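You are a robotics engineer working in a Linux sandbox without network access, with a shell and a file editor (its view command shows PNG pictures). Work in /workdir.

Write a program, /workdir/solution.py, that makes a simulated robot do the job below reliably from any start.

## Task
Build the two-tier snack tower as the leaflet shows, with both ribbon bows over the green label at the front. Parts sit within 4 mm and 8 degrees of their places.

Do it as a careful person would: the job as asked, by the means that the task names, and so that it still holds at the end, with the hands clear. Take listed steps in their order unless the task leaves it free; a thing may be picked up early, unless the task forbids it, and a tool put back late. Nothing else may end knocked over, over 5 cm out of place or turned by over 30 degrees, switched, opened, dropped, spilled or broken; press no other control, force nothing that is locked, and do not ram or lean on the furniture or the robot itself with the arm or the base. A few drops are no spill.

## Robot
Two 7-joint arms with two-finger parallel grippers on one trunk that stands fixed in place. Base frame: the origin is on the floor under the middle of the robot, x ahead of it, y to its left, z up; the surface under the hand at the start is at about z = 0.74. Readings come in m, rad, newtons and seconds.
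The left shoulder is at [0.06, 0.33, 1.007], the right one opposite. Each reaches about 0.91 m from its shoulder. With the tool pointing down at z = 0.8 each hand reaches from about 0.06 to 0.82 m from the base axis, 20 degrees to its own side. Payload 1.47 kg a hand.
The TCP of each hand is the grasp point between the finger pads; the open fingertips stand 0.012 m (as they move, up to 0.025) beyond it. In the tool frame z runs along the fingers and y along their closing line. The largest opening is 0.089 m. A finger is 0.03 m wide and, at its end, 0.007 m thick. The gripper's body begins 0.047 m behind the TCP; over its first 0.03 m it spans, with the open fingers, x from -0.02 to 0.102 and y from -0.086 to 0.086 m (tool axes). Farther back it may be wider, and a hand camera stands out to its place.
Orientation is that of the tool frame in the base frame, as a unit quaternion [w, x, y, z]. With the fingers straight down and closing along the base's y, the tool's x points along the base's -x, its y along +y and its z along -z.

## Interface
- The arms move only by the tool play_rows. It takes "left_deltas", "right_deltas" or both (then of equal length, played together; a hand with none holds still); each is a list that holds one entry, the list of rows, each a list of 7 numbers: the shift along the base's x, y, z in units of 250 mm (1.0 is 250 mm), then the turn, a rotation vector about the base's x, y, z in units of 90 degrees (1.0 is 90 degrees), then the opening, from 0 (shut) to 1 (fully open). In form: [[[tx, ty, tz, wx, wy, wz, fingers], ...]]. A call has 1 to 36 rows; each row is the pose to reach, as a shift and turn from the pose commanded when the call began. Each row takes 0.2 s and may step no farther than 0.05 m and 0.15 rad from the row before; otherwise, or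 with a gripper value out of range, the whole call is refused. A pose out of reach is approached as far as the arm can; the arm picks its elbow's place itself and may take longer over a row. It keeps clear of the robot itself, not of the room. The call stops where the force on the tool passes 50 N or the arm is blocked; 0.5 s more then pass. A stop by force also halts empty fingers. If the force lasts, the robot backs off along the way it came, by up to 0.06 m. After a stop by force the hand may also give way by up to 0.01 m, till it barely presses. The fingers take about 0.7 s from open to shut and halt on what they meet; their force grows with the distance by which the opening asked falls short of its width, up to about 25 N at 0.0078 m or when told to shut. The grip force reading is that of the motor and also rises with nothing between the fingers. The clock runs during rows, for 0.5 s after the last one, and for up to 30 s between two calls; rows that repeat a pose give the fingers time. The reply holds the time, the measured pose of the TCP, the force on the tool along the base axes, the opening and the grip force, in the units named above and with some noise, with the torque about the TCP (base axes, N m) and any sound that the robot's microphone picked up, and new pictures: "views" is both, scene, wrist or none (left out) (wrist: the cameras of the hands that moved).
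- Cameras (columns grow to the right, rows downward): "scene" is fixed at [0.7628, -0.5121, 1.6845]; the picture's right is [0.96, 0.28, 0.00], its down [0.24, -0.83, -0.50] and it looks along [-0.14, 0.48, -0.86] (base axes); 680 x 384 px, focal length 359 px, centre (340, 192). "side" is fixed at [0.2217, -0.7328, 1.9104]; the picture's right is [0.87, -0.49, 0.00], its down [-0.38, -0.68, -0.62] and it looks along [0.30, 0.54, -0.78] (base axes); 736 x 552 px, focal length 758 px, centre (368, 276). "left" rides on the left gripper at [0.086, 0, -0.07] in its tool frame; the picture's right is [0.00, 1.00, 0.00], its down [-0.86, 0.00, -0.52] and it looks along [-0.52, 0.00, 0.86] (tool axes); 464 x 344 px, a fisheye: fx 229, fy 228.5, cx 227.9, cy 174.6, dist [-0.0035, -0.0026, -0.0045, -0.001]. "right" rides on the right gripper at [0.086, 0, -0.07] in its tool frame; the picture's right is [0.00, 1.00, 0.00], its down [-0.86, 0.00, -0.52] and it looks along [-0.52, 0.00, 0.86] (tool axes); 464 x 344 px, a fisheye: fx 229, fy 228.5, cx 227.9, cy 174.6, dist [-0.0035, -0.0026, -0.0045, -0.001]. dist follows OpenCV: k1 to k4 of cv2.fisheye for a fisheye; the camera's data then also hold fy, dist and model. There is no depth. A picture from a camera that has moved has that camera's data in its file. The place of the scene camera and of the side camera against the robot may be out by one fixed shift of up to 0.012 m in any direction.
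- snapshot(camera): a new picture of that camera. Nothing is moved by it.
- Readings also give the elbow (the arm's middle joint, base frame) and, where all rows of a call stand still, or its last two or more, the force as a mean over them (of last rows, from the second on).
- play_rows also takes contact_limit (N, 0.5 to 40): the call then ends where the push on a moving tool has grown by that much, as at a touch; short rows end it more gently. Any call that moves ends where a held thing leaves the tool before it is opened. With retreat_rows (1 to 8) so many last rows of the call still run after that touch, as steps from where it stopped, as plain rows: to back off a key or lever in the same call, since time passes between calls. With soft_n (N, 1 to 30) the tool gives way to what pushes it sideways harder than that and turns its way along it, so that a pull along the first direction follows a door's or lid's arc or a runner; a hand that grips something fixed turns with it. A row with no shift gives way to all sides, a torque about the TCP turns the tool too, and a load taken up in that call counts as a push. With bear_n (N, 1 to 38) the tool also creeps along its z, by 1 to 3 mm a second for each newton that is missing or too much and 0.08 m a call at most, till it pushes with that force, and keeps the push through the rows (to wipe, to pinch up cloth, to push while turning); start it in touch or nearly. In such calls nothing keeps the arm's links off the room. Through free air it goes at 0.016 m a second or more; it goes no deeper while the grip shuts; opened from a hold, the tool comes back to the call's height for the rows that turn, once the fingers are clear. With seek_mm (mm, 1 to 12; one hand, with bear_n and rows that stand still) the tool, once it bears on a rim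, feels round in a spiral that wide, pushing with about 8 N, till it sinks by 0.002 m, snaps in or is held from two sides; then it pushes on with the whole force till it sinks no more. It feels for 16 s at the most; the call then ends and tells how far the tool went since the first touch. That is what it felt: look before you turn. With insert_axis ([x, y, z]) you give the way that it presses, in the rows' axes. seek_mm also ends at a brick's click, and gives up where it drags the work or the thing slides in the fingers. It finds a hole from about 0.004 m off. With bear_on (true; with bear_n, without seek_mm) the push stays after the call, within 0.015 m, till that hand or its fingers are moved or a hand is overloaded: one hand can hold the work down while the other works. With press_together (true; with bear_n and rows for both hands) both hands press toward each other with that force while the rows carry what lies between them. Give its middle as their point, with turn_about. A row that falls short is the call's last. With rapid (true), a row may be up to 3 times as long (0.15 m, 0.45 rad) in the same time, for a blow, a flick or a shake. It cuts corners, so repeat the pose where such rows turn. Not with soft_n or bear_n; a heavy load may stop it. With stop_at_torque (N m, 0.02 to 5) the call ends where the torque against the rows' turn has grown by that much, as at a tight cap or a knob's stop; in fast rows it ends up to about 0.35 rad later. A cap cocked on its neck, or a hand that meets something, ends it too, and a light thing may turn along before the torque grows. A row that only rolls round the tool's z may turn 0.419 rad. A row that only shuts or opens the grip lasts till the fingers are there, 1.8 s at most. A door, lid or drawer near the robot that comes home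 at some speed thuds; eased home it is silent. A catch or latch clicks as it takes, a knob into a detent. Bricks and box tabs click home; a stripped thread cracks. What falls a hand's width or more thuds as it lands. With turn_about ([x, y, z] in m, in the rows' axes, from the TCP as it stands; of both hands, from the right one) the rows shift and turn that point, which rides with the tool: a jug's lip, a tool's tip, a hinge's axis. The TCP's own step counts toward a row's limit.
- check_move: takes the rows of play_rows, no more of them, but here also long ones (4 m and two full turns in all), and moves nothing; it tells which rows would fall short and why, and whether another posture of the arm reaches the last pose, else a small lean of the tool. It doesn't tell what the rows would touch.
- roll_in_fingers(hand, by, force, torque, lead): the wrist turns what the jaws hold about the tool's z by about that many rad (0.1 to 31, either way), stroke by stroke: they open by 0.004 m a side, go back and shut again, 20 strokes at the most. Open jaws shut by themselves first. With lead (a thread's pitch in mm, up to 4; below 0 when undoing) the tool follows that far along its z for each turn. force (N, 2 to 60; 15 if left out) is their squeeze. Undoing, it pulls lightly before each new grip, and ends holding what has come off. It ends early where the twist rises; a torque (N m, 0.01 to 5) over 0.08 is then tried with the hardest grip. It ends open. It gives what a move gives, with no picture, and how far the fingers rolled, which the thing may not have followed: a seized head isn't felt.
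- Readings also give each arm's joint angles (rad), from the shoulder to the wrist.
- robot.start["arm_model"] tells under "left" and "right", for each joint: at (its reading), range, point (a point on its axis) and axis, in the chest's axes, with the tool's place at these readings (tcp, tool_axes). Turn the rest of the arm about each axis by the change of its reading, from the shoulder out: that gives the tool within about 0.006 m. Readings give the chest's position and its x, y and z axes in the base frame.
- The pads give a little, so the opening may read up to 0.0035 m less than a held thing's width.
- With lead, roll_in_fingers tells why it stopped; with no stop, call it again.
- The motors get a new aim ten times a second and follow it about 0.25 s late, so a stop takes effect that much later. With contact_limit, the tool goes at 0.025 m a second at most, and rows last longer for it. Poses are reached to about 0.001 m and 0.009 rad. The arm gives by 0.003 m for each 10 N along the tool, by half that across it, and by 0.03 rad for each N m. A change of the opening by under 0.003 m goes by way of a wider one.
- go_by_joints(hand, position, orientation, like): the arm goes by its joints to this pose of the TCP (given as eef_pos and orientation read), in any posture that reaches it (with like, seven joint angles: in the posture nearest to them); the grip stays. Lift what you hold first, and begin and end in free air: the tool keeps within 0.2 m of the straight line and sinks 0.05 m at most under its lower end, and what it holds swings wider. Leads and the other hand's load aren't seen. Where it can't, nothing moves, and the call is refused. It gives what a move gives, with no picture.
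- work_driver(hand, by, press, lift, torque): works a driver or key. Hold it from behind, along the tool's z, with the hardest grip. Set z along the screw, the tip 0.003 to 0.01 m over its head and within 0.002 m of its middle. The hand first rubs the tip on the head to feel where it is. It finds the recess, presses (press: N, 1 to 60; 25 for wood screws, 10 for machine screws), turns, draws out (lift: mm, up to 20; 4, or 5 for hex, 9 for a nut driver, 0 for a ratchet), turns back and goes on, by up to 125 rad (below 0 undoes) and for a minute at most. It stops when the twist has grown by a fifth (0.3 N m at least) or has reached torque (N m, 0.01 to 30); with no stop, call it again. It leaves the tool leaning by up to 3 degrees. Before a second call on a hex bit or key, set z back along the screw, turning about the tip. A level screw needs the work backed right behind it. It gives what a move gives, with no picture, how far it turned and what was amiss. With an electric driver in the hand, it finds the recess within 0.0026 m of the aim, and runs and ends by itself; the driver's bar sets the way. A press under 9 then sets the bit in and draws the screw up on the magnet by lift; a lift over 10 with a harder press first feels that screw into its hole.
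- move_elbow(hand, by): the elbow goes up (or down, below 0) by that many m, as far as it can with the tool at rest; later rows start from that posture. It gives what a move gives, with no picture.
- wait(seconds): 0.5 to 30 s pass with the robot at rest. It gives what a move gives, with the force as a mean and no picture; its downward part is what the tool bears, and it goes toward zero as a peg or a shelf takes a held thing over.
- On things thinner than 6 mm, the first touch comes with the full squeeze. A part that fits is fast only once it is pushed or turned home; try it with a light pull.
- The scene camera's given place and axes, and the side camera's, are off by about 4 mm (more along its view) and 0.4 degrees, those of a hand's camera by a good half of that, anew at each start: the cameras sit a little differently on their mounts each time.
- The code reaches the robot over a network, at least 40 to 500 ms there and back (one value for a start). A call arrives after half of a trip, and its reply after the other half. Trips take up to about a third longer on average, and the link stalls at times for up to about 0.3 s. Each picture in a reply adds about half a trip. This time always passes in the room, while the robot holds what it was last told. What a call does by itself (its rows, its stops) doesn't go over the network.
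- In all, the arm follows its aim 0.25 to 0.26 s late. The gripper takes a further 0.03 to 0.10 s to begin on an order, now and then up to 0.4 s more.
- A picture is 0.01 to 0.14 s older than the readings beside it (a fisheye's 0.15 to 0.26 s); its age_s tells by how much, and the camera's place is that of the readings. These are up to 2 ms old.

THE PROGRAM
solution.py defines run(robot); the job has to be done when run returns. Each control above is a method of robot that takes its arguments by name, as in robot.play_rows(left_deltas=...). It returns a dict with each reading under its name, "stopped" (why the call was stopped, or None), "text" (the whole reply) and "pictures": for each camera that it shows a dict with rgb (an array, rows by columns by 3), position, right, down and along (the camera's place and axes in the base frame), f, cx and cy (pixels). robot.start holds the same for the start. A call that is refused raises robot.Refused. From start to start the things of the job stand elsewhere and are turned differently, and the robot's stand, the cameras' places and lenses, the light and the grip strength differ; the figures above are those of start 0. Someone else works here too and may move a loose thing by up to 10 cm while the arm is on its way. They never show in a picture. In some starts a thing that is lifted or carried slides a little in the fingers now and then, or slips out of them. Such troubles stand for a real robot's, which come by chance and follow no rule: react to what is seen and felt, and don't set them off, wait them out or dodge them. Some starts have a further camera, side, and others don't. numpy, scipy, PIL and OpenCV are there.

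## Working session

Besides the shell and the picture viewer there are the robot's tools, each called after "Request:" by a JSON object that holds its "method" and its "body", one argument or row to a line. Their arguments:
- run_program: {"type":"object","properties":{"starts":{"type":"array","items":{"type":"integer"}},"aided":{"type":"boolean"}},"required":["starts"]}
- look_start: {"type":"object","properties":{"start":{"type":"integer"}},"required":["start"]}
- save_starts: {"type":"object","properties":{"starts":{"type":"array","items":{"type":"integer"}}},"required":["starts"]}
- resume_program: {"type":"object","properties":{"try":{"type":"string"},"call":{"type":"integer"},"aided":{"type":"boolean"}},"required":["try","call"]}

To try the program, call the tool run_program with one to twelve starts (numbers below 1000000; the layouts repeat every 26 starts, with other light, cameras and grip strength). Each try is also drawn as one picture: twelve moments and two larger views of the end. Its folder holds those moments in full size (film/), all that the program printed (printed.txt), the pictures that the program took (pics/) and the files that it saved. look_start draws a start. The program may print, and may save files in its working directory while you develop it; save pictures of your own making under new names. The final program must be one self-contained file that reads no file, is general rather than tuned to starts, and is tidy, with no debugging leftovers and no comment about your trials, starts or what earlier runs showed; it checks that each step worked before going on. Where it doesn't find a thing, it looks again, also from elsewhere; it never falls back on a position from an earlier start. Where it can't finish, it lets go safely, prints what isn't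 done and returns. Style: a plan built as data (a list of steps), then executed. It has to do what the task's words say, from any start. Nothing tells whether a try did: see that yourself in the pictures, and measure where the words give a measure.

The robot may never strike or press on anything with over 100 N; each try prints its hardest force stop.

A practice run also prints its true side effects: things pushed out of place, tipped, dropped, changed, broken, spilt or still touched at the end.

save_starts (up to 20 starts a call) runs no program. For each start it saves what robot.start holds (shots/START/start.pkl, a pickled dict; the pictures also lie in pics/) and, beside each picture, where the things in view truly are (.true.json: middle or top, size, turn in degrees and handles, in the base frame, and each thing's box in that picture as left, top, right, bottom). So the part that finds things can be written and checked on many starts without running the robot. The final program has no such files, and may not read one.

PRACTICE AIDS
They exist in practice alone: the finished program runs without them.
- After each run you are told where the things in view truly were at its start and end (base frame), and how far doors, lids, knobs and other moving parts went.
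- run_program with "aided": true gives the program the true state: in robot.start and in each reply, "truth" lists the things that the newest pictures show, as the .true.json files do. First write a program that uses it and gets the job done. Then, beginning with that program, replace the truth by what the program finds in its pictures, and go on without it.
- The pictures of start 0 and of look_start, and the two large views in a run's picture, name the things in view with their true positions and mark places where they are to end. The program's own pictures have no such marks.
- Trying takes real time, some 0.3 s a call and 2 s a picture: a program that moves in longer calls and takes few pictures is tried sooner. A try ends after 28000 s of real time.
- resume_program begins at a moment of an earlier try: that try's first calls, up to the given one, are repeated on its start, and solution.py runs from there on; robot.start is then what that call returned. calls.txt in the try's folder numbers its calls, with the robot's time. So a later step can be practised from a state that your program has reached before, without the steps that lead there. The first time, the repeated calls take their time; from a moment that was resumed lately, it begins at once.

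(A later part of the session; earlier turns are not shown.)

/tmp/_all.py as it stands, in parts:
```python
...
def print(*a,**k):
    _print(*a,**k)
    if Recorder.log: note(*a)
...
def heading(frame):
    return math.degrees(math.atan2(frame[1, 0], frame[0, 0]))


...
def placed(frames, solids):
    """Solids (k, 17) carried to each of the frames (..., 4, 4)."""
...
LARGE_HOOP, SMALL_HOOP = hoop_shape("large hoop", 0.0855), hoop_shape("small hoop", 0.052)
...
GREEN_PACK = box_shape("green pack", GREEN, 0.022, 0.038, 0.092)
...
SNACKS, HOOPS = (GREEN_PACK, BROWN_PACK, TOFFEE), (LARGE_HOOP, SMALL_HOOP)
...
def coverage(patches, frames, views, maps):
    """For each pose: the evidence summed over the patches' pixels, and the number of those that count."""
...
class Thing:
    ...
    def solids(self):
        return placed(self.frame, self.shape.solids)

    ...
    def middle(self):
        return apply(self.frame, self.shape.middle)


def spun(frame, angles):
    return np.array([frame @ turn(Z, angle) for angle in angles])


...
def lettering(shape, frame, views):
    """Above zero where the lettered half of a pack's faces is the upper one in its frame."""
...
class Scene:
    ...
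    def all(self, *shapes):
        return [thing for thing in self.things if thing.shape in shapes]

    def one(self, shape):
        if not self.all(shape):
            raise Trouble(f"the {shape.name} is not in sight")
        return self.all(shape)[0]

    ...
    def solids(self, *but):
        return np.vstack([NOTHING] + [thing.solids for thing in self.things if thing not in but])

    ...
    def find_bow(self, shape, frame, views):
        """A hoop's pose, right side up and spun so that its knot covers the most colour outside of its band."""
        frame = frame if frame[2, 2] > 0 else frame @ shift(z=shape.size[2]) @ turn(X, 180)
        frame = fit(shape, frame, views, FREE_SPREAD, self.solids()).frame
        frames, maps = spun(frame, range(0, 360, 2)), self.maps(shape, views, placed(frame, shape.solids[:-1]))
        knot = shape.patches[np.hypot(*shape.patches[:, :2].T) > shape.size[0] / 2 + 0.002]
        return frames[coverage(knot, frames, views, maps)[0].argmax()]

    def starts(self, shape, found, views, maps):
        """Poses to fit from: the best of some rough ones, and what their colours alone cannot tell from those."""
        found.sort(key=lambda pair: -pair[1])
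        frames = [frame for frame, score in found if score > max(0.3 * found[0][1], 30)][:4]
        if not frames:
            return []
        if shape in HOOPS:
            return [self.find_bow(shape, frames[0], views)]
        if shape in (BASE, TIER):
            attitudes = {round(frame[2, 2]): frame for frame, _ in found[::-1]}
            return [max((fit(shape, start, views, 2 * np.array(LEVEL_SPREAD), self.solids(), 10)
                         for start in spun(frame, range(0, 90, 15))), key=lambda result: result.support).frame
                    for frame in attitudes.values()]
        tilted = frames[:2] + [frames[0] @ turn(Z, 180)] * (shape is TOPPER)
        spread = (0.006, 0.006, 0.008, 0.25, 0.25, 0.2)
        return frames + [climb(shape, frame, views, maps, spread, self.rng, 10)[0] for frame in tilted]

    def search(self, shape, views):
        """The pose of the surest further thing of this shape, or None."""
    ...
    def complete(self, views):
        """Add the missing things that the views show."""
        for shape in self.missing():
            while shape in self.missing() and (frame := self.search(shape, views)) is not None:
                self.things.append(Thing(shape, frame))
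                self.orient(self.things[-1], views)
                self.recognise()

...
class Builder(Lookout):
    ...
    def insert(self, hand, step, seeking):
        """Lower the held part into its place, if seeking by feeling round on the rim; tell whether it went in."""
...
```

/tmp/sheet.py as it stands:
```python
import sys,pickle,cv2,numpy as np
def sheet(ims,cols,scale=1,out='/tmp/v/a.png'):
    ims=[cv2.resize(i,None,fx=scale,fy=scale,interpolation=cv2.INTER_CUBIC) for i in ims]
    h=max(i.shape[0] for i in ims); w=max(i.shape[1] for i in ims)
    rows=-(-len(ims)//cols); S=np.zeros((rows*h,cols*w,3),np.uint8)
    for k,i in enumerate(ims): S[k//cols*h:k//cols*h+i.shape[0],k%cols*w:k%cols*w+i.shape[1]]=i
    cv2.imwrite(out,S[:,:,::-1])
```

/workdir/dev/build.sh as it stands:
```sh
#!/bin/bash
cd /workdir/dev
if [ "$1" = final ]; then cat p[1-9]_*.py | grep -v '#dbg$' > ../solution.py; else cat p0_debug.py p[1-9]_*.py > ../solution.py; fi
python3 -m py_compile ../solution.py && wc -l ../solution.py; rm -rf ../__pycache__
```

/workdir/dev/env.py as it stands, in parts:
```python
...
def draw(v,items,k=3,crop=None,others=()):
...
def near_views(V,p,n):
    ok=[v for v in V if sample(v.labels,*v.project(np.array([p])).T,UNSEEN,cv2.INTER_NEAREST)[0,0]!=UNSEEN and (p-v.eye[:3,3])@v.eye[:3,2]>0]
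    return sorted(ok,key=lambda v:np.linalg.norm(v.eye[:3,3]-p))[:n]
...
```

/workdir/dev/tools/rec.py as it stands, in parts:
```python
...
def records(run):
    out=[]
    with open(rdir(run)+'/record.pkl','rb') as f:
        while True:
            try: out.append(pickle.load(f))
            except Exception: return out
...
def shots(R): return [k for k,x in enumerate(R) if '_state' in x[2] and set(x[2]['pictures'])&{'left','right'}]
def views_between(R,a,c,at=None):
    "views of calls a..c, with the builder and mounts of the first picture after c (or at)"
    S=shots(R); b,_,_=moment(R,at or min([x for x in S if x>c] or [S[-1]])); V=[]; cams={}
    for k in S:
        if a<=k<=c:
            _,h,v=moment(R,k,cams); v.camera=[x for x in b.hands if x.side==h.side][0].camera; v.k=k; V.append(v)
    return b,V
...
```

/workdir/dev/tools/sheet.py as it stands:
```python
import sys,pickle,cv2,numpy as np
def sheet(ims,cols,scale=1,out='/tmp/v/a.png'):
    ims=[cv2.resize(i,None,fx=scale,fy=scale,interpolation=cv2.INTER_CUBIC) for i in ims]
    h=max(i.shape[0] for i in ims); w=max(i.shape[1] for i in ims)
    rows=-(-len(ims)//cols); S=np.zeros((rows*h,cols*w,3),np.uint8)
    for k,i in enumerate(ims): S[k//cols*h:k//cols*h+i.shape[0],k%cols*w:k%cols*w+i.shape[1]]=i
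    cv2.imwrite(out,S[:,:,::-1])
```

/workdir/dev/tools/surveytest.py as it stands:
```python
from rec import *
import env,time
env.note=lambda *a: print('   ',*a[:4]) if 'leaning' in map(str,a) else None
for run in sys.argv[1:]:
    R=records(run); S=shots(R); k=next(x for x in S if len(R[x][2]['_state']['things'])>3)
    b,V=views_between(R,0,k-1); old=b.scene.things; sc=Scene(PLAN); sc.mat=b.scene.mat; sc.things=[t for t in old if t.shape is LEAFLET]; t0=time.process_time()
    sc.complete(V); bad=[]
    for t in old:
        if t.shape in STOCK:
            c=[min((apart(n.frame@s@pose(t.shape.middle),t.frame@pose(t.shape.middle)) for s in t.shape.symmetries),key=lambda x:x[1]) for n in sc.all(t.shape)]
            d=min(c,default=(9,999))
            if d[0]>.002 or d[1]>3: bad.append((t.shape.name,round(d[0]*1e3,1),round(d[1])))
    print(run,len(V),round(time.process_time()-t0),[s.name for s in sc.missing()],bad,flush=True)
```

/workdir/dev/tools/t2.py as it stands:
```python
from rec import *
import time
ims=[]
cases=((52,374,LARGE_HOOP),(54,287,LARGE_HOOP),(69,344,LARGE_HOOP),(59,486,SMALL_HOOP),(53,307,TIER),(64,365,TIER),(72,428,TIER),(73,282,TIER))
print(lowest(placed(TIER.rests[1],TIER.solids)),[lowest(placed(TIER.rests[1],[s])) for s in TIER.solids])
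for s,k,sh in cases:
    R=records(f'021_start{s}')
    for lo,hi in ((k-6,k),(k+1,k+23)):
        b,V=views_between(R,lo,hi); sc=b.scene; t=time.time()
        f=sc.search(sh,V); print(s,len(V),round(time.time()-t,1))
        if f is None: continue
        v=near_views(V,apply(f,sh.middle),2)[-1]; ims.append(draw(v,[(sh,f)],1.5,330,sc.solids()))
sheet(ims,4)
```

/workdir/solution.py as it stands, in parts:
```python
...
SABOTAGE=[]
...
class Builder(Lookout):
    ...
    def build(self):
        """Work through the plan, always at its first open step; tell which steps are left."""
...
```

```bash
ls /tmp/bash_jobs.1000/b89453ebe960; cat /tmp/bash_jobs.1000/b89453ebe960/rc 2>/dev/null; cat /tmp/o1 /tmp/o2 | sed 's/np.float64//g' | cut -c1-200; pgrep -af surveytest | cut -c1-80
```

```text
pid
rc
stderr
stdout
waiter
0
019_start27 16 49 [] []
019_start32 16 43 [] []
019_start37 16 46 [] [('green pack', (0.0), 180)]
019_start41 16 48 [] []
019_start48 16 45 [] []
019_start49 16 48 [] []
019_start50 16 49 [] []
019_start83 16 45 ['green pack'] [('green pack', (13.2), 177), ('green pack', (30.3), 105)]
020_start28 16 49 [] []
020_start33 16 48 [] []
020_start36 16 49 [] []
020_start38 16 49 [] []
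020_start39 16 50 [] []
020_start40 30 101 ['green pack'] []
020_start42 16 49 [] []
020_start43 16 50 [] []
020_start46 16 45 [] []
020_start47 16 47 [] [('small hoop', (1.9), 12)]
020_start51 16 50 [] []
020_start60 16 50 [] []
021_start40 16 49 [] []
021_start52 16 49 [] []
021_start53 16 47 [] [('small hoop', (1.7), 11)]
021_start54 16 48 [] []
021_start59 16 48 [] []
021_start64 16 46 [] []
021_start69 16 48 [] []
021_start72 16 45 [] []
021_start73 16 53 [] []
021_start75 16 48 [] []
```

```bash
cd /workdir/dev; cat > /tmp/t.py <<'E'
import sys; sys.path.insert(0,'/workdir/dev/tools')
from rec import *
ims=[]
for run in ('020_start47','021_start53'):
    R=records(run); S=shots(R); k=next(x for x in S if len(R[x][2]['_state']['things'])>3)
    b,V=views_between(R,0,k-1); sc=b.scene; old=sc.one(SMALL_HOOP); sc.things.remove(old)
    f=sc.search(SMALL_HOOP,V); print(heading(old.frame),heading(f))
    maps=sc.maps(SMALL_HOOP,V,placed(f,SMALL_HOOP.solids[:-1])); knot=SMALL_HOOP.patches[np.hypot(*SMALL_HOOP.patches[:,:2].T)>.054]
    print(coverage(knot,spun(old.frame,range(-24,25,4)),V,maps)[0].round())
    print(coverage(knot,spun(old.frame,range(-24,25,4)),V,sc.maps(SMALL_HOOP,V))[0].round())
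    for v in near_views(V,old.middle,2): ims+= [draw(v,[(SMALL_HOOP,old.frame)],2.5,340),draw(v,[(SMALL_HOOP,f)],2.5,340)]
for run in ('019_start83','019_start37'):
    R=records(run); S=shots(R); k=next(x for x in S if len(R[x][2]['_state']['things'])>3)
    b,V=views_between(R,0,k-1); sc=b.scene; old=sc.all(GREEN_PACK); sc.things=[t for t in sc.things if t not in old]
    print([(t.middle.round(3),round(t.frame[2,2],2),round(lettering(GREEN_PACK,t.frame,V),1)) for t in old])
    sc.complete(V)
    if run[-1]=='3':
        t=min(old,key=lambda t:abs(abs(t.frame[2,2])-.4))
        for v in near_views(V,t.middle,2): ims+=[draw(v,[(GREEN_PACK,t.frame)],2.5,340),draw(v,[(GREEN_PACK,x.frame) for x in sc.all(GREEN_PACK) if np.linalg.norm(x.middle-t.middle)<.07],2.5,340)]
sheet(ims,4)
E
python3 /tmp/t.py | sed 's/np.float64//g; s/array//g' | cut -c1-250
```

```text
[35] search small hoop resting [ 0.5857 -0.2885  0.762 ] 1 2.87 0.76
0.04888072480235848 -12.099797809937877
[ 50. 129. 183. 262. 232. 245. 272. 234. 163. 105.  70.  39. -11.]
[313. 393. 453. 519. 445. 426. 444. 399. 317. 235. 190. 151.  93.]
[38] search small hoop resting [ 0.5872 -0.2903  0.762 ] 1 2.93 0.81
-11.633242506808408 -0.5705842703209124
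[-152. -106.  -53.   -1.   49.   81.  133.  185.  183.  203.  172.  114.   56.]
[-46.  22.  96. 171. 234. 273. 314. 368. 334. 346. 301. 223. 152.]
[(([0.647, 0.343, 0.795]), (1.0), (11.5)), (([0.835, 0.322, 0.751]), (-0.0), (25.1)), (([0.623, 0.407, 0.768]), (-0.0), (0.7)), (([0.644, 0.407, 0.795]), (1.0), (13.2))]
[35] search green pack resting [0.6467 0.343  0.795 ] 1 2.99 0.74
[35] search green pack resting [0.8349 0.3225 0.751 ] 2.22e-16 2.88 0.67
[35] flip green pack [0.8349 0.3225 0.751 ] -25.2
[35] search green pack resting [0.6195 0.4025 0.7786] 0.0191 2.43 0.35
[(([0.67 , 0.199, 0.795]), (1.0), (11.9)), (([0.478, 0.181, 0.795]), (1.0), (6.2)), (([0.547, 0.536, 0.759]), (0.0), 0.0), (([0.76 , 0.452, 0.795]), (1.0), (14.8))]
[35] search green pack resting [0.6698 0.1991 0.795 ] 1 3.18 0.85
[35] search green pack resting [0.4778 0.1809 0.795 ] 1 3.05 0.82
[35] search green pack resting [0.547  0.5363 0.759 ] 2.22e-16 2.9 0.77
[35] search green pack resting [0.7599 0.4519 0.795 ] 1 2.88 0.69
```

View /tmp/v/a.png

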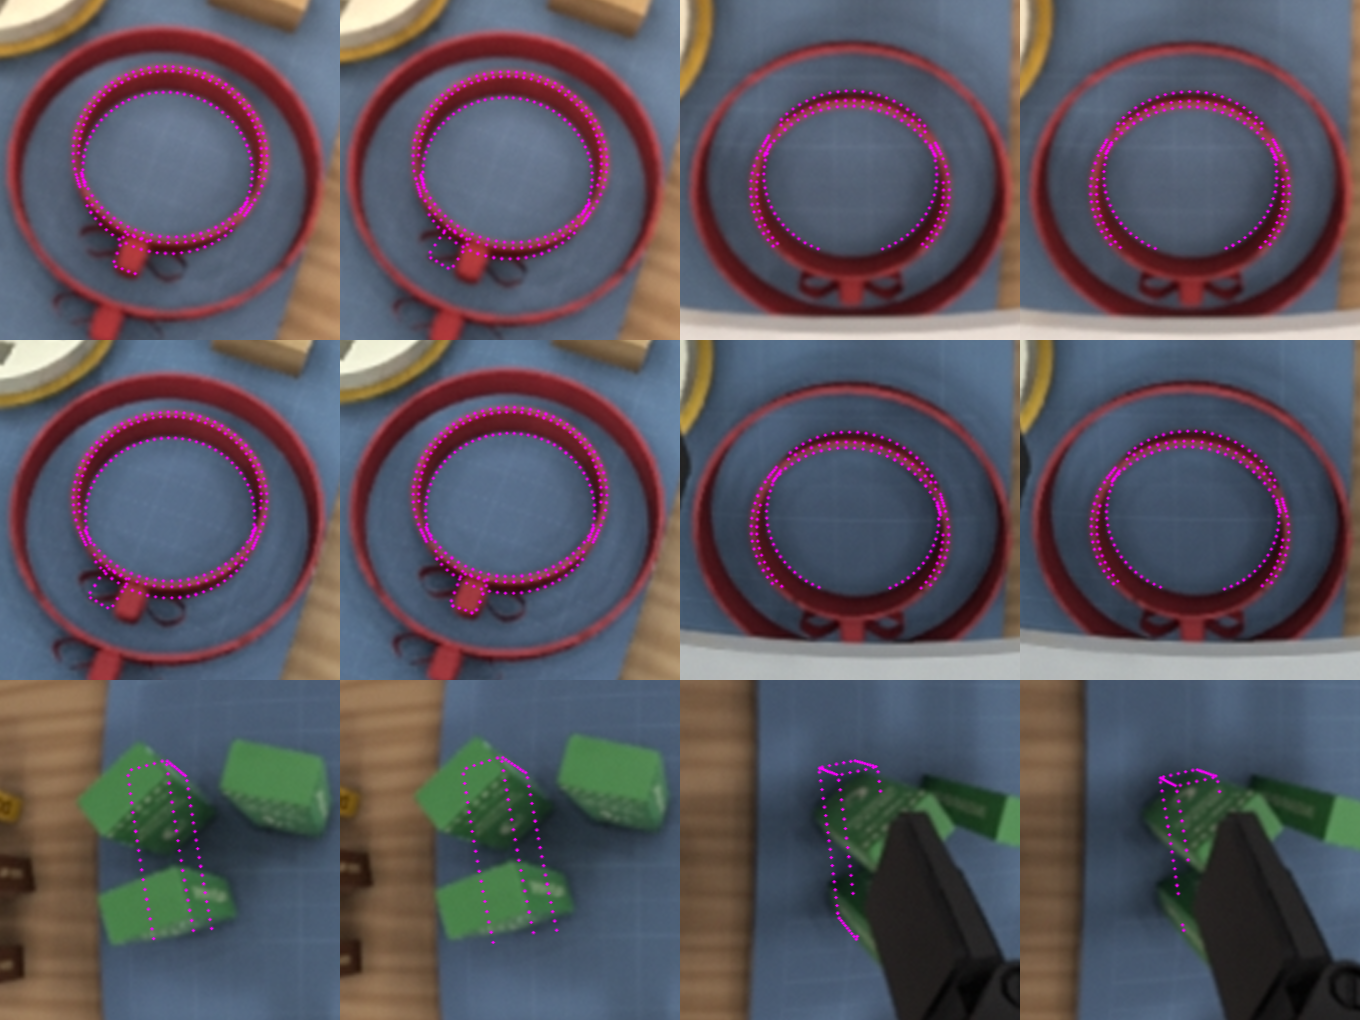

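```bash
cd /workdir/dev; cat > /tmp/e.py <<'E'
import sys; sys.path.insert(0,'tools'); from ed import *
sub('p6','''            return [self.find_bow(shape, frames[0], views)]
''','''            return spun(self.find_bow(shape, frames[0], views), range(-15, 16, 5))
''')
sub('p6','max(0.3 * found[0][1], 30)][:4]','max(0.3 * found[0][1], 30)][:6]')
E
python3 /tmp/e.py; cat > /tmp/t.py <<'E'
import sys; sys.path.insert(0,'/workdir/dev/tools')
from rec import *
import env; env.note=lambda *a:None
for run in sys.argv[1:]:
    R=records(run); S=shots(R); k=next(x for x in S if len(R[x][2]['_state']['things'])>3)
    b,V=views_between(R,0,k-1); sc=b.scene; sc.things=[t for t in sc.things if t.shape not in HOOPS]; sc.complete(V)
    print(run[4:],[round(heading(t.frame)) for t in sc.all(*HOOPS)],end='; ',flush=True)
E
export OMP_NUM_THREADS=1 OPENBLAS_NUM_THREADS=1; (python3 /tmp/t.py $(ls ../runs | grep "^019\|^020" | head -15) > /tmp/o1 2>&1 & python3 /tmp/t.py $(ls ../runs | grep "^020\|^021" | tail -15) > /tmp/o2 2>&1; wait); cat /tmp/o1 /tmp/o2; echo; python3 tools/surveytest.py 019_start83
```

```text
start27 [0, -1]; start32 [0, 1]; start37 [-1, -1]; start41 [0, 0]; start48 [0, 0]; start49 [0, -1]; start50 [0, 1]; start83 [0, 0]; start28 [0, 0]; start33 [0, 0]; start36 [-1, 1]; start38 [-1, 0]; start39 [1, 1]; start40 [7, 1]; start42 [0, 1]; start43 [0, 1]; start46 [0, 0]; start47 [0, 0]; start51 [0, 1]; start60 [0, -1]; start40 [1, 1]; start52 [0, 1]; start53 [0, -1]; start54 [1, 0]; start59 [0, 0]; start64 [-1, -1]; start69 [0, -1]; start72 [-1, 0]; start73 [0, 0]; start75 [0, -1]; 
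019_start83 16 51 [] [('green pack', np.float64(34.2), 104)]
```

```bash
cd /workdir/dev; python3 tools/t2.py | grep search | cut -c1-100; cat > tools/sab.sh <<'E'
cd /workdir/dev; ./build.sh; sed -i "s/^SABOTAGE=\[\]/SABOTAGE=[$1]/" ../solution.py; grep -n "^SABOTAGE" ../solution.py
E
bash tools/sab.sh "'large hoop','upper tier','toffee bar','toffee bar','small hoop','crescent topper','brown pack'"
```

```text
[374] search large hoop leaning [ 0.5584 -0.0103  0.8361] 0.862 2.58 0.64
[396] search large hoop leaning [ 0.5582 -0.0102  0.836 ] 0.86 2.75 0.69
[287] search large hoop leaning [ 0.5766 -0.172   0.8335] 0.85 2.61 0.76
[309] search large hoop leaning [ 0.5767 -0.1719  0.8334] 0.844 2.94 0.79
[344] search large hoop leaning [ 0.647  -0.0099  0.8291] 0.646 2.85 0.68
[366] search large hoop leaning [ 0.6471 -0.0102  0.8289] 0.647 2.92 0.69
[486] search small hoop leaning [ 0.5486 -0.0296  0.9186] 0.752 2.9 0.84
[508] search small hoop leaning [ 0.5491 -0.0316  0.9176] 0.759 2.94 0.72
[307] search upper tier resting [ 0.5183 -0.0939  0.7875] -0.559 2.95 0.63
[330] search upper tier resting [ 0.5181 -0.0939  0.7875] -0.559 2.93 0.65
[365] search upper tier resting [ 0.5203 -0.1578  0.7875] -0.559 3.13 0.95
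[388] search upper tier resting [ 0.5204 -0.1578  0.7874] -0.55 3.17 0.86
[428] search upper tier resting [ 0.6816 -0.288   0.7875] -0.559 2.94 0.83
[450] search upper tier resting [ 0.6811 -0.2879  0.7875] -0.559 3.13 0.8
[282] search upper tier resting [ 0.6584 -0.185   0.7875] -0.559 2.81 0.78
[305] search upper tier resting [ 0.6585 -0.1851  0.7875] -0.559 3.07 0.76
2335 ../solution.py
2:SABOTAGE=['large hoop','upper tier','toffee bar','toffee bar','small hoop','crescent topper','brown pack']
```

Request:
{"method": "run_program", "body": {
  "starts": [52,53,54,59,64,69,72,73,75,40,43,46],
  "aided": true
}}

```text
start 52: the program ran to its end; ended at 1679 s after 473 calls; force stops 0; side effects: none; picture: runs/022_start52/film.png
truly, at the start (base frame, m): tower base middle [0.564, 0.008, 0.765], turned -90.0 degrees; pandan wafer pack middle [0.772, 0.279, 0.795], turned -174.0 degrees; chocolate wafer pack middle [0.459, 0.226, 0.795], turned -43.0 degrees; pandan wafer pack middle [0.539, 0.165, 0.795], turned -174.0 degrees; chocolate wafer pack middle [0.729, 0.337, 0.795], turned -132.0 degrees; pandan wafer pack middle [0.75, -0.05, 0.795], turned -63.0 degrees; chocolate wafer pack middle [0.601, 0.326, 0.795], turned 176.0 degrees; pandan wafer pack middle [0.488, 0.314, 0.795], turned 128.0 degrees; chocolate wafer pack middle [0.844, 0.248, 0.786], turned 34.0 degrees; toffee bar middle [0.571, 0.268, 0.784], turned 11.0 degrees; toffee bar middle [0.411, 0.42, 0.775], turned -76.0 degrees; toffee bar middle [0.334, 0.076, 0.775], turned 148.0 degrees; toffee bar middle [0.665, 0.161, 0.784], turned 156.0 degrees; card column middle [0.504, -0.159, 0.796], turned 47.0 degrees; upper tier middle [0.69, -0.2, 0.799], turned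 -90.0 degrees; large ribbon hoop middle [0.58, -0.34, 0.762], turned -90.0 degrees
truly, at the end (base frame, m): tower base middle [0.564, 0.008, 0.765], turned -90.0 degrees; pandan wafer pack middle [0.564, 0.074, 0.809], turned 180.0 degrees; chocolate wafer pack middle [0.357, -0.05, 0.786], turned 150.0 degrees; pandan wafer pack middle [0.633, 0.009, 0.81], turned -90.0 degrees; chocolate wafer pack middle [0.603, -0.049, 0.796], turned -178.0 degrees; pandan wafer pack middle [0.498, 0.008, 0.809], turned -90.0 degrees; chocolate wafer pack middle [0.601, 0.326, 0.795], turned 176.0 degrees; pandan wafer pack middle [0.563, -0.058, 0.809], turned 0.0 degrees; chocolate wafer pack middle [0.844, 0.248, 0.786], turned 34.0 degrees; toffee bar middle [0.571, 0.268, 0.784], turned 11.0 degrees; toffee bar middle [0.411, 0.42, 0.775], turned -76.0 degrees; toffee bar middle [0.334, 0.076, 0.775], turned 148.0 degrees; toffee bar middle [0.665, 0.161, 0.784], turned 156.0 degrees; card column middle [0.561, 0.008, 0.811], turned 0.0 degrees; upper tier middle [0.69, -0.2, 0.799], turned -90.0 degrees; large ribbon hoop middle [0.58, -0.34, 0.762], turned -90.0 degrees
Trouble, put a brown pack at the back right of the base: the brown pack slipped out of the fingers.
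Trouble, put a brown pack at the back right of the base: the brown pack slipped out of the fingers.
Not done: put a brown pack at the back right of the base.
Not done: put a brown pack at the back left of the base.
Not done: put a brown pack at the front right of the base.
Not done: put a brown pack at the front left of the base.
Not done: lower the large hoop round the packs.
Not done: set the upper tier on the column.
Not done: put a toffee bar at the back of the upper tier.
Not done: put a toffee bar at the right of the upper tier.
Not done: put a toffee bar at the left of the upper tier.
Not done: put a toffee bar at the front of the upper tier.
Not done: lower the small hoop round the bars.
Not done: put the crescent in the post.
Not done: check the whole tower.

start 53: the program crashed; ended at 2020 s after 1050 calls; force stops 0; side effects: none; picture: runs/022_start53/film.png
truly, at the start (base frame, m): tower base middle [0.663, 0.056, 0.765], turned 178.0 degrees; pandan wafer pack middle [0.8, 0.368, 0.786], turned 56.0 degrees; chocolate wafer pack middle [0.681, 0.351, 0.795], turned 39.0 degrees; pandan wafer pack middle [0.482, 0.516, 0.786], turned -61.0 degrees; chocolate wafer pack middle [0.576, 0.414, 0.795], turned -31.0 degrees; pandan wafer pack middle [0.457, 0.411, 0.795], turned 116.0 degrees; chocolate wafer pack middle [0.617, 0.2, 0.795], turned 15.0 degrees; pandan wafer pack middle [0.739, 0.359, 0.795], turned 27.0 degrees; chocolate wafer pack middle [0.719, 0.502, 0.786], turned -38.0 degrees; toffee bar middle [0.467, 0.359, 0.784], turned -130.0 degrees; toffee bar middle [0.505, 0.42, 0.784], turned -55.0 degrees; toffee bar middle [0.503, 0.117, 0.784], turned 22.0 degrees; toffee bar middle [0.478, 0.048, 0.784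], turned -57.0 degrees; card column middle [0.498, -0.122, 0.796], turned 28.0 degrees; upper tier middle [0.69, -0.15, 0.799], turned -90.0 degrees; large ribbon hoop middle [0.581, -0.29, 0.762], turned -90.0 degrees
truly, at the end (base frame, m): tower base middle [0.626, 0.034, 0.765], turned -90.0 degrees; pandan wafer pack middle [0.56, 0.034, 0.809], turned -90.0 degrees; chocolate wafer pack middle [0.58, -0.013, 0.809], turned 135.0 degrees; pandan wafer pack middle [0.627, -0.032, 0.809], turned 0.0 degrees; chocolate wafer pack middle [0.674, 0.08, 0.809], turned 135.0 degrees; pandan wafer pack middle [0.627, 0.1, 0.809], turned -1.0 degrees; chocolate wafer pack middle [0.673, -0.013, 0.809], turned 45.0 degrees; pandan wafer pack middle [0.692, 0.033, 0.809], turned -90.0 degrees; chocolate wafer pack middle [0.58, 0.082, 0.809], turned 45.0 degrees; toffee bar middle [0.625, 0.071, 0.9], turned 1.0 degrees; toffee bar middle [0.591, 0.033, 0.9], turned 91.0 degrees; toffee bar middle [0.627, -0.001, 0.9], turned -179.0 degrees; toffee bar middle [0.663, 0.036, 0.9], turned -89.0 degrees; card column middle [0.626, 0.034, 0.81], turned -89.0 degrees; upper tier middle [0.626, 0.035, 0.897], turned 1.0 degrees; large ribbon hoop middle [0.616, 0.035, 0.794], turned -89.0 degrees
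at the front of the base: no grip on the green pack was found.
Trouble, put a green pack at the front of the base: no grip on the green pack was found.
Trouble, put a green pack at the front of the base: no grip on the green pack was found.
Trouble, put a green pack at the front of the base: no grip on the green pack was found.
Trouble, put a green pack at the front of the base: no grip on the green pack was found.
Trouble, put a green pack at the front of the base: no grip on the green pack was found.
Trouble, put a green pack at the front of the base: no grip on the green pack was found.
Trouble, put a green pack at the front of the base: no grip on the green pack was found.
Traceback (most recent call last):
  File "solution.py", line 2329, in run
    left = builder.build()
  File "solution.py", line 2310, in build
    if self.attempt(getattr(self, step.action), step):
       ~~~~~~~~~~~~^^^^^^^^^^^^^^^^^^^^^^^^^^^^^^^^^^
  File "solution.py", line 2298, in attempt
    self.refresh(*points)
    ~~~~~~~~~~~~^^^^^^^^^
  File "solution.py", line 2008, in refresh
    self.update(self.sweep(offset, spin))
                ~~~~~~~~~~^^^^^^^^^^^^^^
  File "solution.py", line 1931, in sweep
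    for view in self.look_from(hand, np.r_[self.scene.mat[:2, 3] + (x, y) + offset, SURVEY_HEIGHT], yaw + spin, tilt)]
                ~~~~~~~~~~~~~~^^^^^^^^^^^^^^^^^^^^^^^^^^^^^^^^^^^^^^^^^^^^^^^^^^^^^^^^^^^^^^^^^^^^^^^^^^^^^^^^^^^^^^^
  File "solution.py", line 1926, in look_from
    return [self.look(hand)]
            ~~~~~~~~~^^^^^^
  File "solution.py", line 1903, in look
    return hand.look(*self.other(hand).solids()[0])
           ~~~~~~~~~^^^^^^^^^^^^^^^^^^^^^^^^^^^^^^^
  File "solution.py", line 1425, in look
    self.glide(views="wrist")
    ~~~~~~~~~~^^^^^^^^^^^^^^^
  File "solution.py", line 1308, in glide
    reply = self.link.call("play_rows", **{f"{self.side}_deltas": [rows]}, **options)
  File "solution.py", line 1232, in call
    self.state = getattr(self.robot, control)(**arguments)
                 ~~~~~~~~~~~~~~~~~~~~~~~~~~~~^^^^^^^^^^^^^
  File "solution.py", line 49, in call
    if SABOTAGE and Recorder.count>1050: raise RuntimeError('too long')
                                         ^^^^^^^^^^^^^^^^^^^^^^^^^^^^^^
RuntimeError: too long

start 54: the program ran to its end; ended at 1400 s after 771 calls; force stops 0; side effects: none; picture: runs/022_start54/film.png
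truly, at the start (base frame, m): tower base middle [0.595, -0.16, 0.765], turned -90.0 degrees; pandan wafer pack middle [0.77, 0.096, 0.795], turned 133.0 degrees; chocolate wafer pack middle [0.597, 0.111, 0.795], turned -95.0 degrees; pandan wafer pack middle [0.569, 0.012, 0.795], turned 64.0 degrees; chocolate wafer pack middle [0.746, 0.198, 0.795], turned -50.0 degrees; pandan wafer pack middle [0.691, 0.322, 0.786], turned 18.0 degrees; chocolate wafer pack middle [0.63, 0.316, 0.786], turned -108.0 degrees; pandan wafer pack middle [0.388, -0.01, 0.759], turned -11.0 degrees; chocolate wafer pack middle [0.634, 0.217, 0.795], turned 110.0 degrees; toffee bar middle [0.491, 0.217, 0.784], turned -98.0 degrees; toffee bar middle [0.76, 0.316, 0.775], turned 53.0 degrees; toffee bar middle [0.748, -0.139, 0.784], turned -23.0 degrees; toffee bar middle [0.773, 0.151, 0.784], turned 4.0 degrees; card column middle [0.469, -0.335, 0.796], turned 88.0 degrees; upper tier middle [0.69, -0.35, 0.799], turned -90.0 degrees; large ribbon hoop middle [0.581, -0.49, 0.762], turned -90.0 degrees
truly, at the end (base frame, m): tower base middle [0.595, -0.16, 0.765], turned -90.0 degrees; pandan wafer pack middle [0.594, -0.225, 0.809], turned 0.0 degrees; chocolate wafer pack middle [0.643, -0.206, 0.809], turned -135.0 degrees; pandan wafer pack middle [0.661, -0.159, 0.809], turned 90.0 degrees; chocolate wafer pack middle [0.642, -0.113, 0.809], turned -45.0 degrees; pandan wafer pack middle [0.596, -0.093, 0.809], turned -180.0 degrees; chocolate wafer pack middle [0.549, -0.207, 0.809], turned -45.0 degrees; pandan wafer pack middle [0.529, -0.159, 0.809], turned 90.0 degrees; chocolate wafer pack middle [0.55, -0.113, 0.809], turned -135.0 degrees; toffee bar middle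 [0.632, -0.16, 0.9], turned 89.0 degrees; toffee bar middle [0.596, -0.124, 0.9], turned 179.0 degrees; toffee bar middle [0.56, -0.159, 0.9], turned 89.0 degrees; toffee bar middle [0.595, -0.196, 0.9], turned -1.0 degrees; card column middle [0.596, -0.16, 0.81], turned -90.0 degrees; upper tier middle [0.596, -0.16, 0.897], turned -91.0 degrees; large ribbon hoop middle [0.585, -0.159, 0.794], turned -90.0 degrees
Trouble, put a brown pack at the back right of the base: the brown pack slipped out of the fingers.
Trouble, put a brown pack at the back left of the base: the brown pack slipped out of the fingers.
Trouble, set the upper tier on the column: the upper tier slipped out of the fingers.
Trouble, put a toffee bar at the right of the upper tier: the toffee bar slipped out of the fingers.
Trouble, put a toffee bar at the right of the upper tier: the toffee bar slipped out of the fingers.
Trouble, put a toffee bar at the left of the upper tier: the toffee bar slipped out of the fingers.
Trouble, put the crescent in the post: the crescent topper slipped out of the fingers.
Trouble, put the crescent in the post: no grip on the crescent topper was found.
Trouble, put the crescent in the post: no grip on the crescent topper was found.
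Trouble, put the crescent in the post: no grip on the crescent topper was found.
Trouble, put the crescent in the post: no grip on the crescent topper was found.
Trouble, put the crescent in the post: no grip on the crescent topper was found.
Trouble, put the crescent in the post: no grip on the crescent topper was found.
Trouble, put the crescent in the post: no grip on the crescent topper was found.
Trouble, put the crescent in the post: no grip on the crescent topper was found.
Trouble, put the crescent in the post: no grip on the crescent topper was found.
Trouble, put the crescent in the post: no grip on the crescent topper was found.
Trouble, put the crescent in the post: no grip on the crescent topper was found.
Trouble, put the crescent in the post: no grip on the crescent topper was found.
Trouble, put the crescent in the post: no grip on the crescent topper was found.
Not done: put the crescent in the post.
Not done: check the whole tower.

start 59: the program ran to its end; ended at 1576 s after 779 calls; force stops 0; side effects: none; picture: runs/022_start59/film.png
truly, at the start (base frame, m): tower base middle [0.595, -0.01, 0.765], turned -90.0 degrees; pandan wafer pack middle [0.733, 0.098, 0.795], turned -90.0 degrees; chocolate wafer pack middle [0.584, 0.306, 0.795], turned 180.0 degrees; pandan wafer pack middle [0.75, 0.483, 0.786], turned 116.0 degrees; chocolate wafer pack middle [0.649, 0.234, 0.795], turned 131.0 degrees; pandan wafer pack middle [0.601, 0.181, 0.795], turned -12.0 degrees; chocolate wafer pack middle [0.655, 0.464, 0.786], turned -155.0 degrees; pandan wafer pack middle [0.505, 0.205, 0.795], turned 130.0 degrees; chocolate wafer pack middle [0.833, 0.355, 0.751], turned -87.0 degrees; toffee bar middle [0.505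, 0.312, 0.784], turned 49.0 degrees; toffee bar middle [0.474, 0.382, 0.784], turned -156.0 degrees; toffee bar middle [0.648, 0.348, 0.784], turned -55.0 degrees; toffee bar middle [0.606, 0.248, 0.784], turned 96.0 degrees; card column middle [0.503, -0.177, 0.796], turned -168.0 degrees; upper tier middle [0.69, -0.2, 0.799], turned -90.0 degrees; large ribbon hoop middle [0.58, -0.34, 0.762], turned -90.0 degrees
truly, at the end (base frame, m): tower base middle [0.596, -0.018, 0.765], turned -90.0 degrees; pandan wafer pack middle [0.531, -0.018, 0.809], turned -90.0 degrees; chocolate wafer pack middle [0.642, -0.066, 0.809], turned 45.0 degrees; pandan wafer pack middle [0.597, 0.048, 0.809], turned 0.0 degrees; chocolate wafer pack middle [0.549, -0.065, 0.809], turned 135.0 degrees; pandan wafer pack middle [0.596, -0.084, 0.809], turned 0.0 degrees; chocolate wafer pack middle [0.643, 0.028, 0.809], turned 135.0 degrees; pandan wafer pack middle [0.662, -0.018, 0.809], turned 90.0 degrees; chocolate wafer pack middle [0.549, 0.028, 0.809], turned -135.0 degrees; toffee bar middle [0.561, -0.018, 0.9], turned 88.0 degrees; toffee bar middle [0.598, 0.018, 0.9], turned 178.0 degrees; toffee bar middle [0.596, -0.054, 0.9], turned 178.0 degrees; toffee bar middle [0.633, -0.02, 0.9], turned -92.0 degrees; card column middle [0.596, -0.018, 0.81], turned -92.0 degrees; upper tier middle [0.597, -0.019, 0.897], turned 88.0 degrees; large ribbon hoop middle [0.588, -0.018, 0.794], turned -91.0 degrees
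Trouble, put a brown pack at the front right of the base: the brown pack slipped out of the fingers.
Trouble, put a brown pack at the front left of the base: the brown pack slipped out of the fingers.
Trouble, set the upper tier on the column: the upper tier slipped out of the fingers.
Trouble, put a toffee bar at the right of the upper tier: the toffee bar slipped out of the fingers.
Trouble, put a toffee bar at the right of the upper tier: the toffee bar slipped out of the fingers.
Trouble, put a toffee bar at the right of the upper tier: the toffee bar slipped out of the fingers.
Trouble, put a toffee bar at the right of the upper tier: the toffee bar slipped out of the fingers.
Trouble, put a toffee bar at the right of the upper tier: the toffee bar is not where it was.
Trouble, put a toffee bar at the right of the upper tier: the toffee bar did not get down to the table.
Trouble, put a toffee bar at the right of the upper tier: the toffee bar slipped out of the fingers.
Trouble, put a toffee bar at the front of the upper tier: the toffee bar slipped out of the fingers.
The tower is built.

start 64: the program ran to its end; ended at 1247 s after 602 calls; force stops 0; side effects: none; picture: runs/022_start64/film.png
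truly, at the start (base frame, m): tower base middle [0.636, 0.036, 0.765], turned 179.0 degrees; pandan wafer pack middle [0.597, 0.215, 0.795], turned -137.0 degrees; chocolate wafer pack middle [0.5, 0.424, 0.795], turned -43.0 degrees; pandan wafer pack middle [0.836, 0.289, 0.786], turned 22.0 degrees; chocolate wafer pack middle [0.679, 0.209, 0.795], turned -97.0 degrees; pandan wafer pack middle [0.679, 0.555, 0.786], turned 122.0 degrees; chocolate wafer pack middle [0.738, 0.509, 0.786], turned -67.0 degrees; pandan wafer pack middle [0.596, 0.368, 0.795], turned 98.0 degrees; chocolate wafer pack middle [0.745, 0.21, 0.795], turned 83.0 degrees; toffee bar middle [0.454, 0.274, 0.784], turned -166.0 degrees; toffee bar middle [0.61, 0.504, 0.775], turned -83.0 degrees; toffee bar middle [0.469, 0.34, 0.784], turned -45.0 degrees; toffee bar middle [0.645, 0.453, 0.784], turned -83.0 degrees; card column middle [0.477, 0.018, 0.796], turned 56.0 degrees; upper tier middle [0.685, -0.154, 0.799], turned -90.0 degrees; large ribbon hoop middle [0.575, -0.294, 0.762], turned -90.0 degrees
truly, at the end (base frame, m): tower base middle [0.637, 0.036, 0.765], turned -90.0 degrees; pandan wafer pack middle [0.638, -0.03, 0.809], turned -180.0 degrees; chocolate wafer pack middle [0.684, -0.01, 0.809], turned -135.0 degrees; pandan wafer pack middle [0.571, 0.036, 0.809], turned 90.0 degrees; chocolate wafer pack middle [0.684, 0.083, 0.809], turned 135.0 degrees; pandan wafer pack middle [0.637, 0.102, 0.809], turned 180.0 degrees; chocolate wafer pack middle [0.59, 0.082, 0.809], turned 45.0 degrees; pandan wafer pack middle [0.703, 0.037, 0.809], turned 90.0 degrees; chocolate wafer pack middle [0.59, -0.011, 0.809], turned -45.0 degrees; toffee bar middle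 [0.673, 0.036, 0.9], turned 90.0 degrees; toffee bar middle [0.601, 0.037, 0.9], turned -90.0 degrees; toffee bar middle [0.638, 0.0, 0.9], turned 0.0 degrees; toffee bar middle [0.638, 0.073, 0.9], turned 180.0 degrees; card column middle [0.637, 0.036, 0.81], turned -180.0 degrees; upper tier middle [0.638, 0.036, 0.897], turned 90.0 degrees; large ribbon hoop middle [0.628, 0.037, 0.794], turned -90.0 degrees
Trouble, put a green pack at the left of the base: the green pack slipped out of the fingers.
Trouble, lower the large hoop round the packs: the large hoop slipped out of the fingers.
Trouble, set the upper tier on the column: the upper tier slipped out of the fingers.
Trouble, set the upper tier on the column: the upper tier cannot be gripped as planned.
Trouble, set the upper tier on the column: no grip on the upper tier was found.
Trouble, put a toffee bar at the back of the upper tier: the toffee bar slipped out of the fingers.
Trouble, put a toffee bar at the back of the upper tier: the toffee bar looks different from close by.
Trouble, lower the small hoop round the bars: the small hoop slipped out of the fingers.
The tower is built.

start 69: the program ran to its end; ended at 1151 s after 615 calls; force stops 0; side effects: none; picture: runs/022_start69/film.png
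truly, at the start (base frame, m): tower base middle [0.645, 0.04, 0.765], turned -90.0 degrees; pandan wafer pack middle [0.558, 0.411, 0.795], turned 123.0 degrees; chocolate wafer pack middle [0.649, 0.318, 0.795], turned -69.0 degrees; pandan wafer pack middle [0.447, 0.093, 0.751], turned -94.0 degrees; chocolate wafer pack middle [0.613, 0.41, 0.795], turned 85.0 degrees; pandan wafer pack middle [0.872, 0.344, 0.786], turned -19.0 degrees; chocolate wafer pack middle [0.788, 0.524, 0.786], turned -137.0 degrees; pandan wafer pack middle [0.548, 0.234, 0.795], turned -42.0 degrees; chocolate wafer pack middle [0.702, 0.395, 0.795], turned -176.0 degrees; toffee bar middle [0.74, 0.177, 0.784], turned 147.0 degrees; toffee bar middle [0.644, 0.506, 0.775], turned 145.0 degrees; toffee bar middle [0.773, 0.233, 0.784], turned 42.0 degrees; toffee bar middle [0.701, 0.519, 0.775], turned 132.0 degrees; card column middle [0.542, -0.117, 0.796], turned 171.0 degrees; upper tier middle [0.74, -0.15, 0.799], turned -90.0 degrees; large ribbon hoop middle [0.631, -0.29, 0.762], turned -90.0 degrees
truly, at the end (base frame, m): tower base middle [0.645, 0.04, 0.765], turned -90.0 degrees; pandan wafer pack middle [0.645, -0.026, 0.809], turned -178.0 degrees; chocolate wafer pack middle [0.692, -0.006, 0.809], turned 43.0 degrees; pandan wafer pack middle [0.579, 0.041, 0.809], turned 90.0 degrees; chocolate wafer pack middle [0.598, -0.007, 0.809], turned -45.0 degrees; pandan wafer pack middle [0.645, 0.106, 0.809], turned 0.0 degrees; chocolate wafer pack middle [0.598, 0.086, 0.809], turned 45.0 degrees; pandan wafer pack middle [0.712, 0.041, 0.809], turned 90.0 degrees; chocolate wafer pack middle [0.693, 0.087, 0.809], turned 135.0 degrees; toffee bar middle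 [0.646, 0.077, 0.9], turned 179.0 degrees; toffee bar middle [0.646, 0.005, 0.9], turned 179.0 degrees; toffee bar middle [0.61, 0.041, 0.9], turned 90.0 degrees; toffee bar middle [0.682, 0.041, 0.9], turned 89.0 degrees; card column middle [0.645, 0.041, 0.81], turned 0.0 degrees; upper tier middle [0.646, 0.041, 0.897], turned -90.0 degrees; large ribbon hoop middle [0.636, 0.04, 0.794], turned -90.0 degrees
Trouble, put a brown pack at the back right of the base: the brown pack slipped out of the fingers.
Trouble, lower the large hoop round the packs: the large hoop slipped out of the fingers.
Trouble, set the upper tier on the column: the upper tier slipped out of the fingers.
Trouble, set the upper tier on the column: no grip on the upper tier was found.
Trouble, set the upper tier on the column: the upper tier cannot be gripped as planned.
Trouble, set the upper tier on the column: the upper tier cannot be gripped as planned.
Trouble, set the upper tier on the column: no grip on the upper tier was found.
Trouble, put a toffee bar at the back of the upper tier: the toffee bar slipped out of the fingers.
The tower is built.

start 72: the program ran to its end; ended at 1081 s after 602 calls; force stops 0; side effects: none; picture: runs/022_start72/film.png
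truly, at the start (base frame, m): tower base middle [0.595, -0.06, 0.765], turned -90.0 degrees; pandan wafer pack middle [0.506, 0.437, 0.786], turned 15.0 degrees; chocolate wafer pack middle [0.532, 0.158, 0.795], turned 121.0 degrees; pandan wafer pack middle [0.706, 0.292, 0.795], turned -57.0 degrees; chocolate wafer pack middle [0.799, 0.216, 0.786], turned 1.0 degrees; pandan wafer pack middle [0.765, 0.276, 0.795], turned -74.0 degrees; chocolate wafer pack middle [0.798, 0.409, 0.786], turned -15.0 degrees; pandan wafer pack middle [0.653, 0.351, 0.795], turned -55.0 degrees; chocolate wafer pack middle [0.642, 0.417, 0.786], turned -83.0 degrees; toffee bar middle [0.562, 0.206, 0.784], turned 24.0 degrees; toffee bar middle [0.491, 0.325, 0.784], turned 89.0 degrees; toffee bar middle [0.41, -0.105, 0.748], turned -92.0 degrees; toffee bar middle [0.515, 0.215, 0.784], turned -135.0 degrees; card column middle [0.38, -0.186, 0.76], turned 1.0 degrees; upper tier middle [0.69, -0.25, 0.799], turned -90.0 degrees; large ribbon hoop middle [0.581, -0.39, 0.762], turned -90.0 degrees
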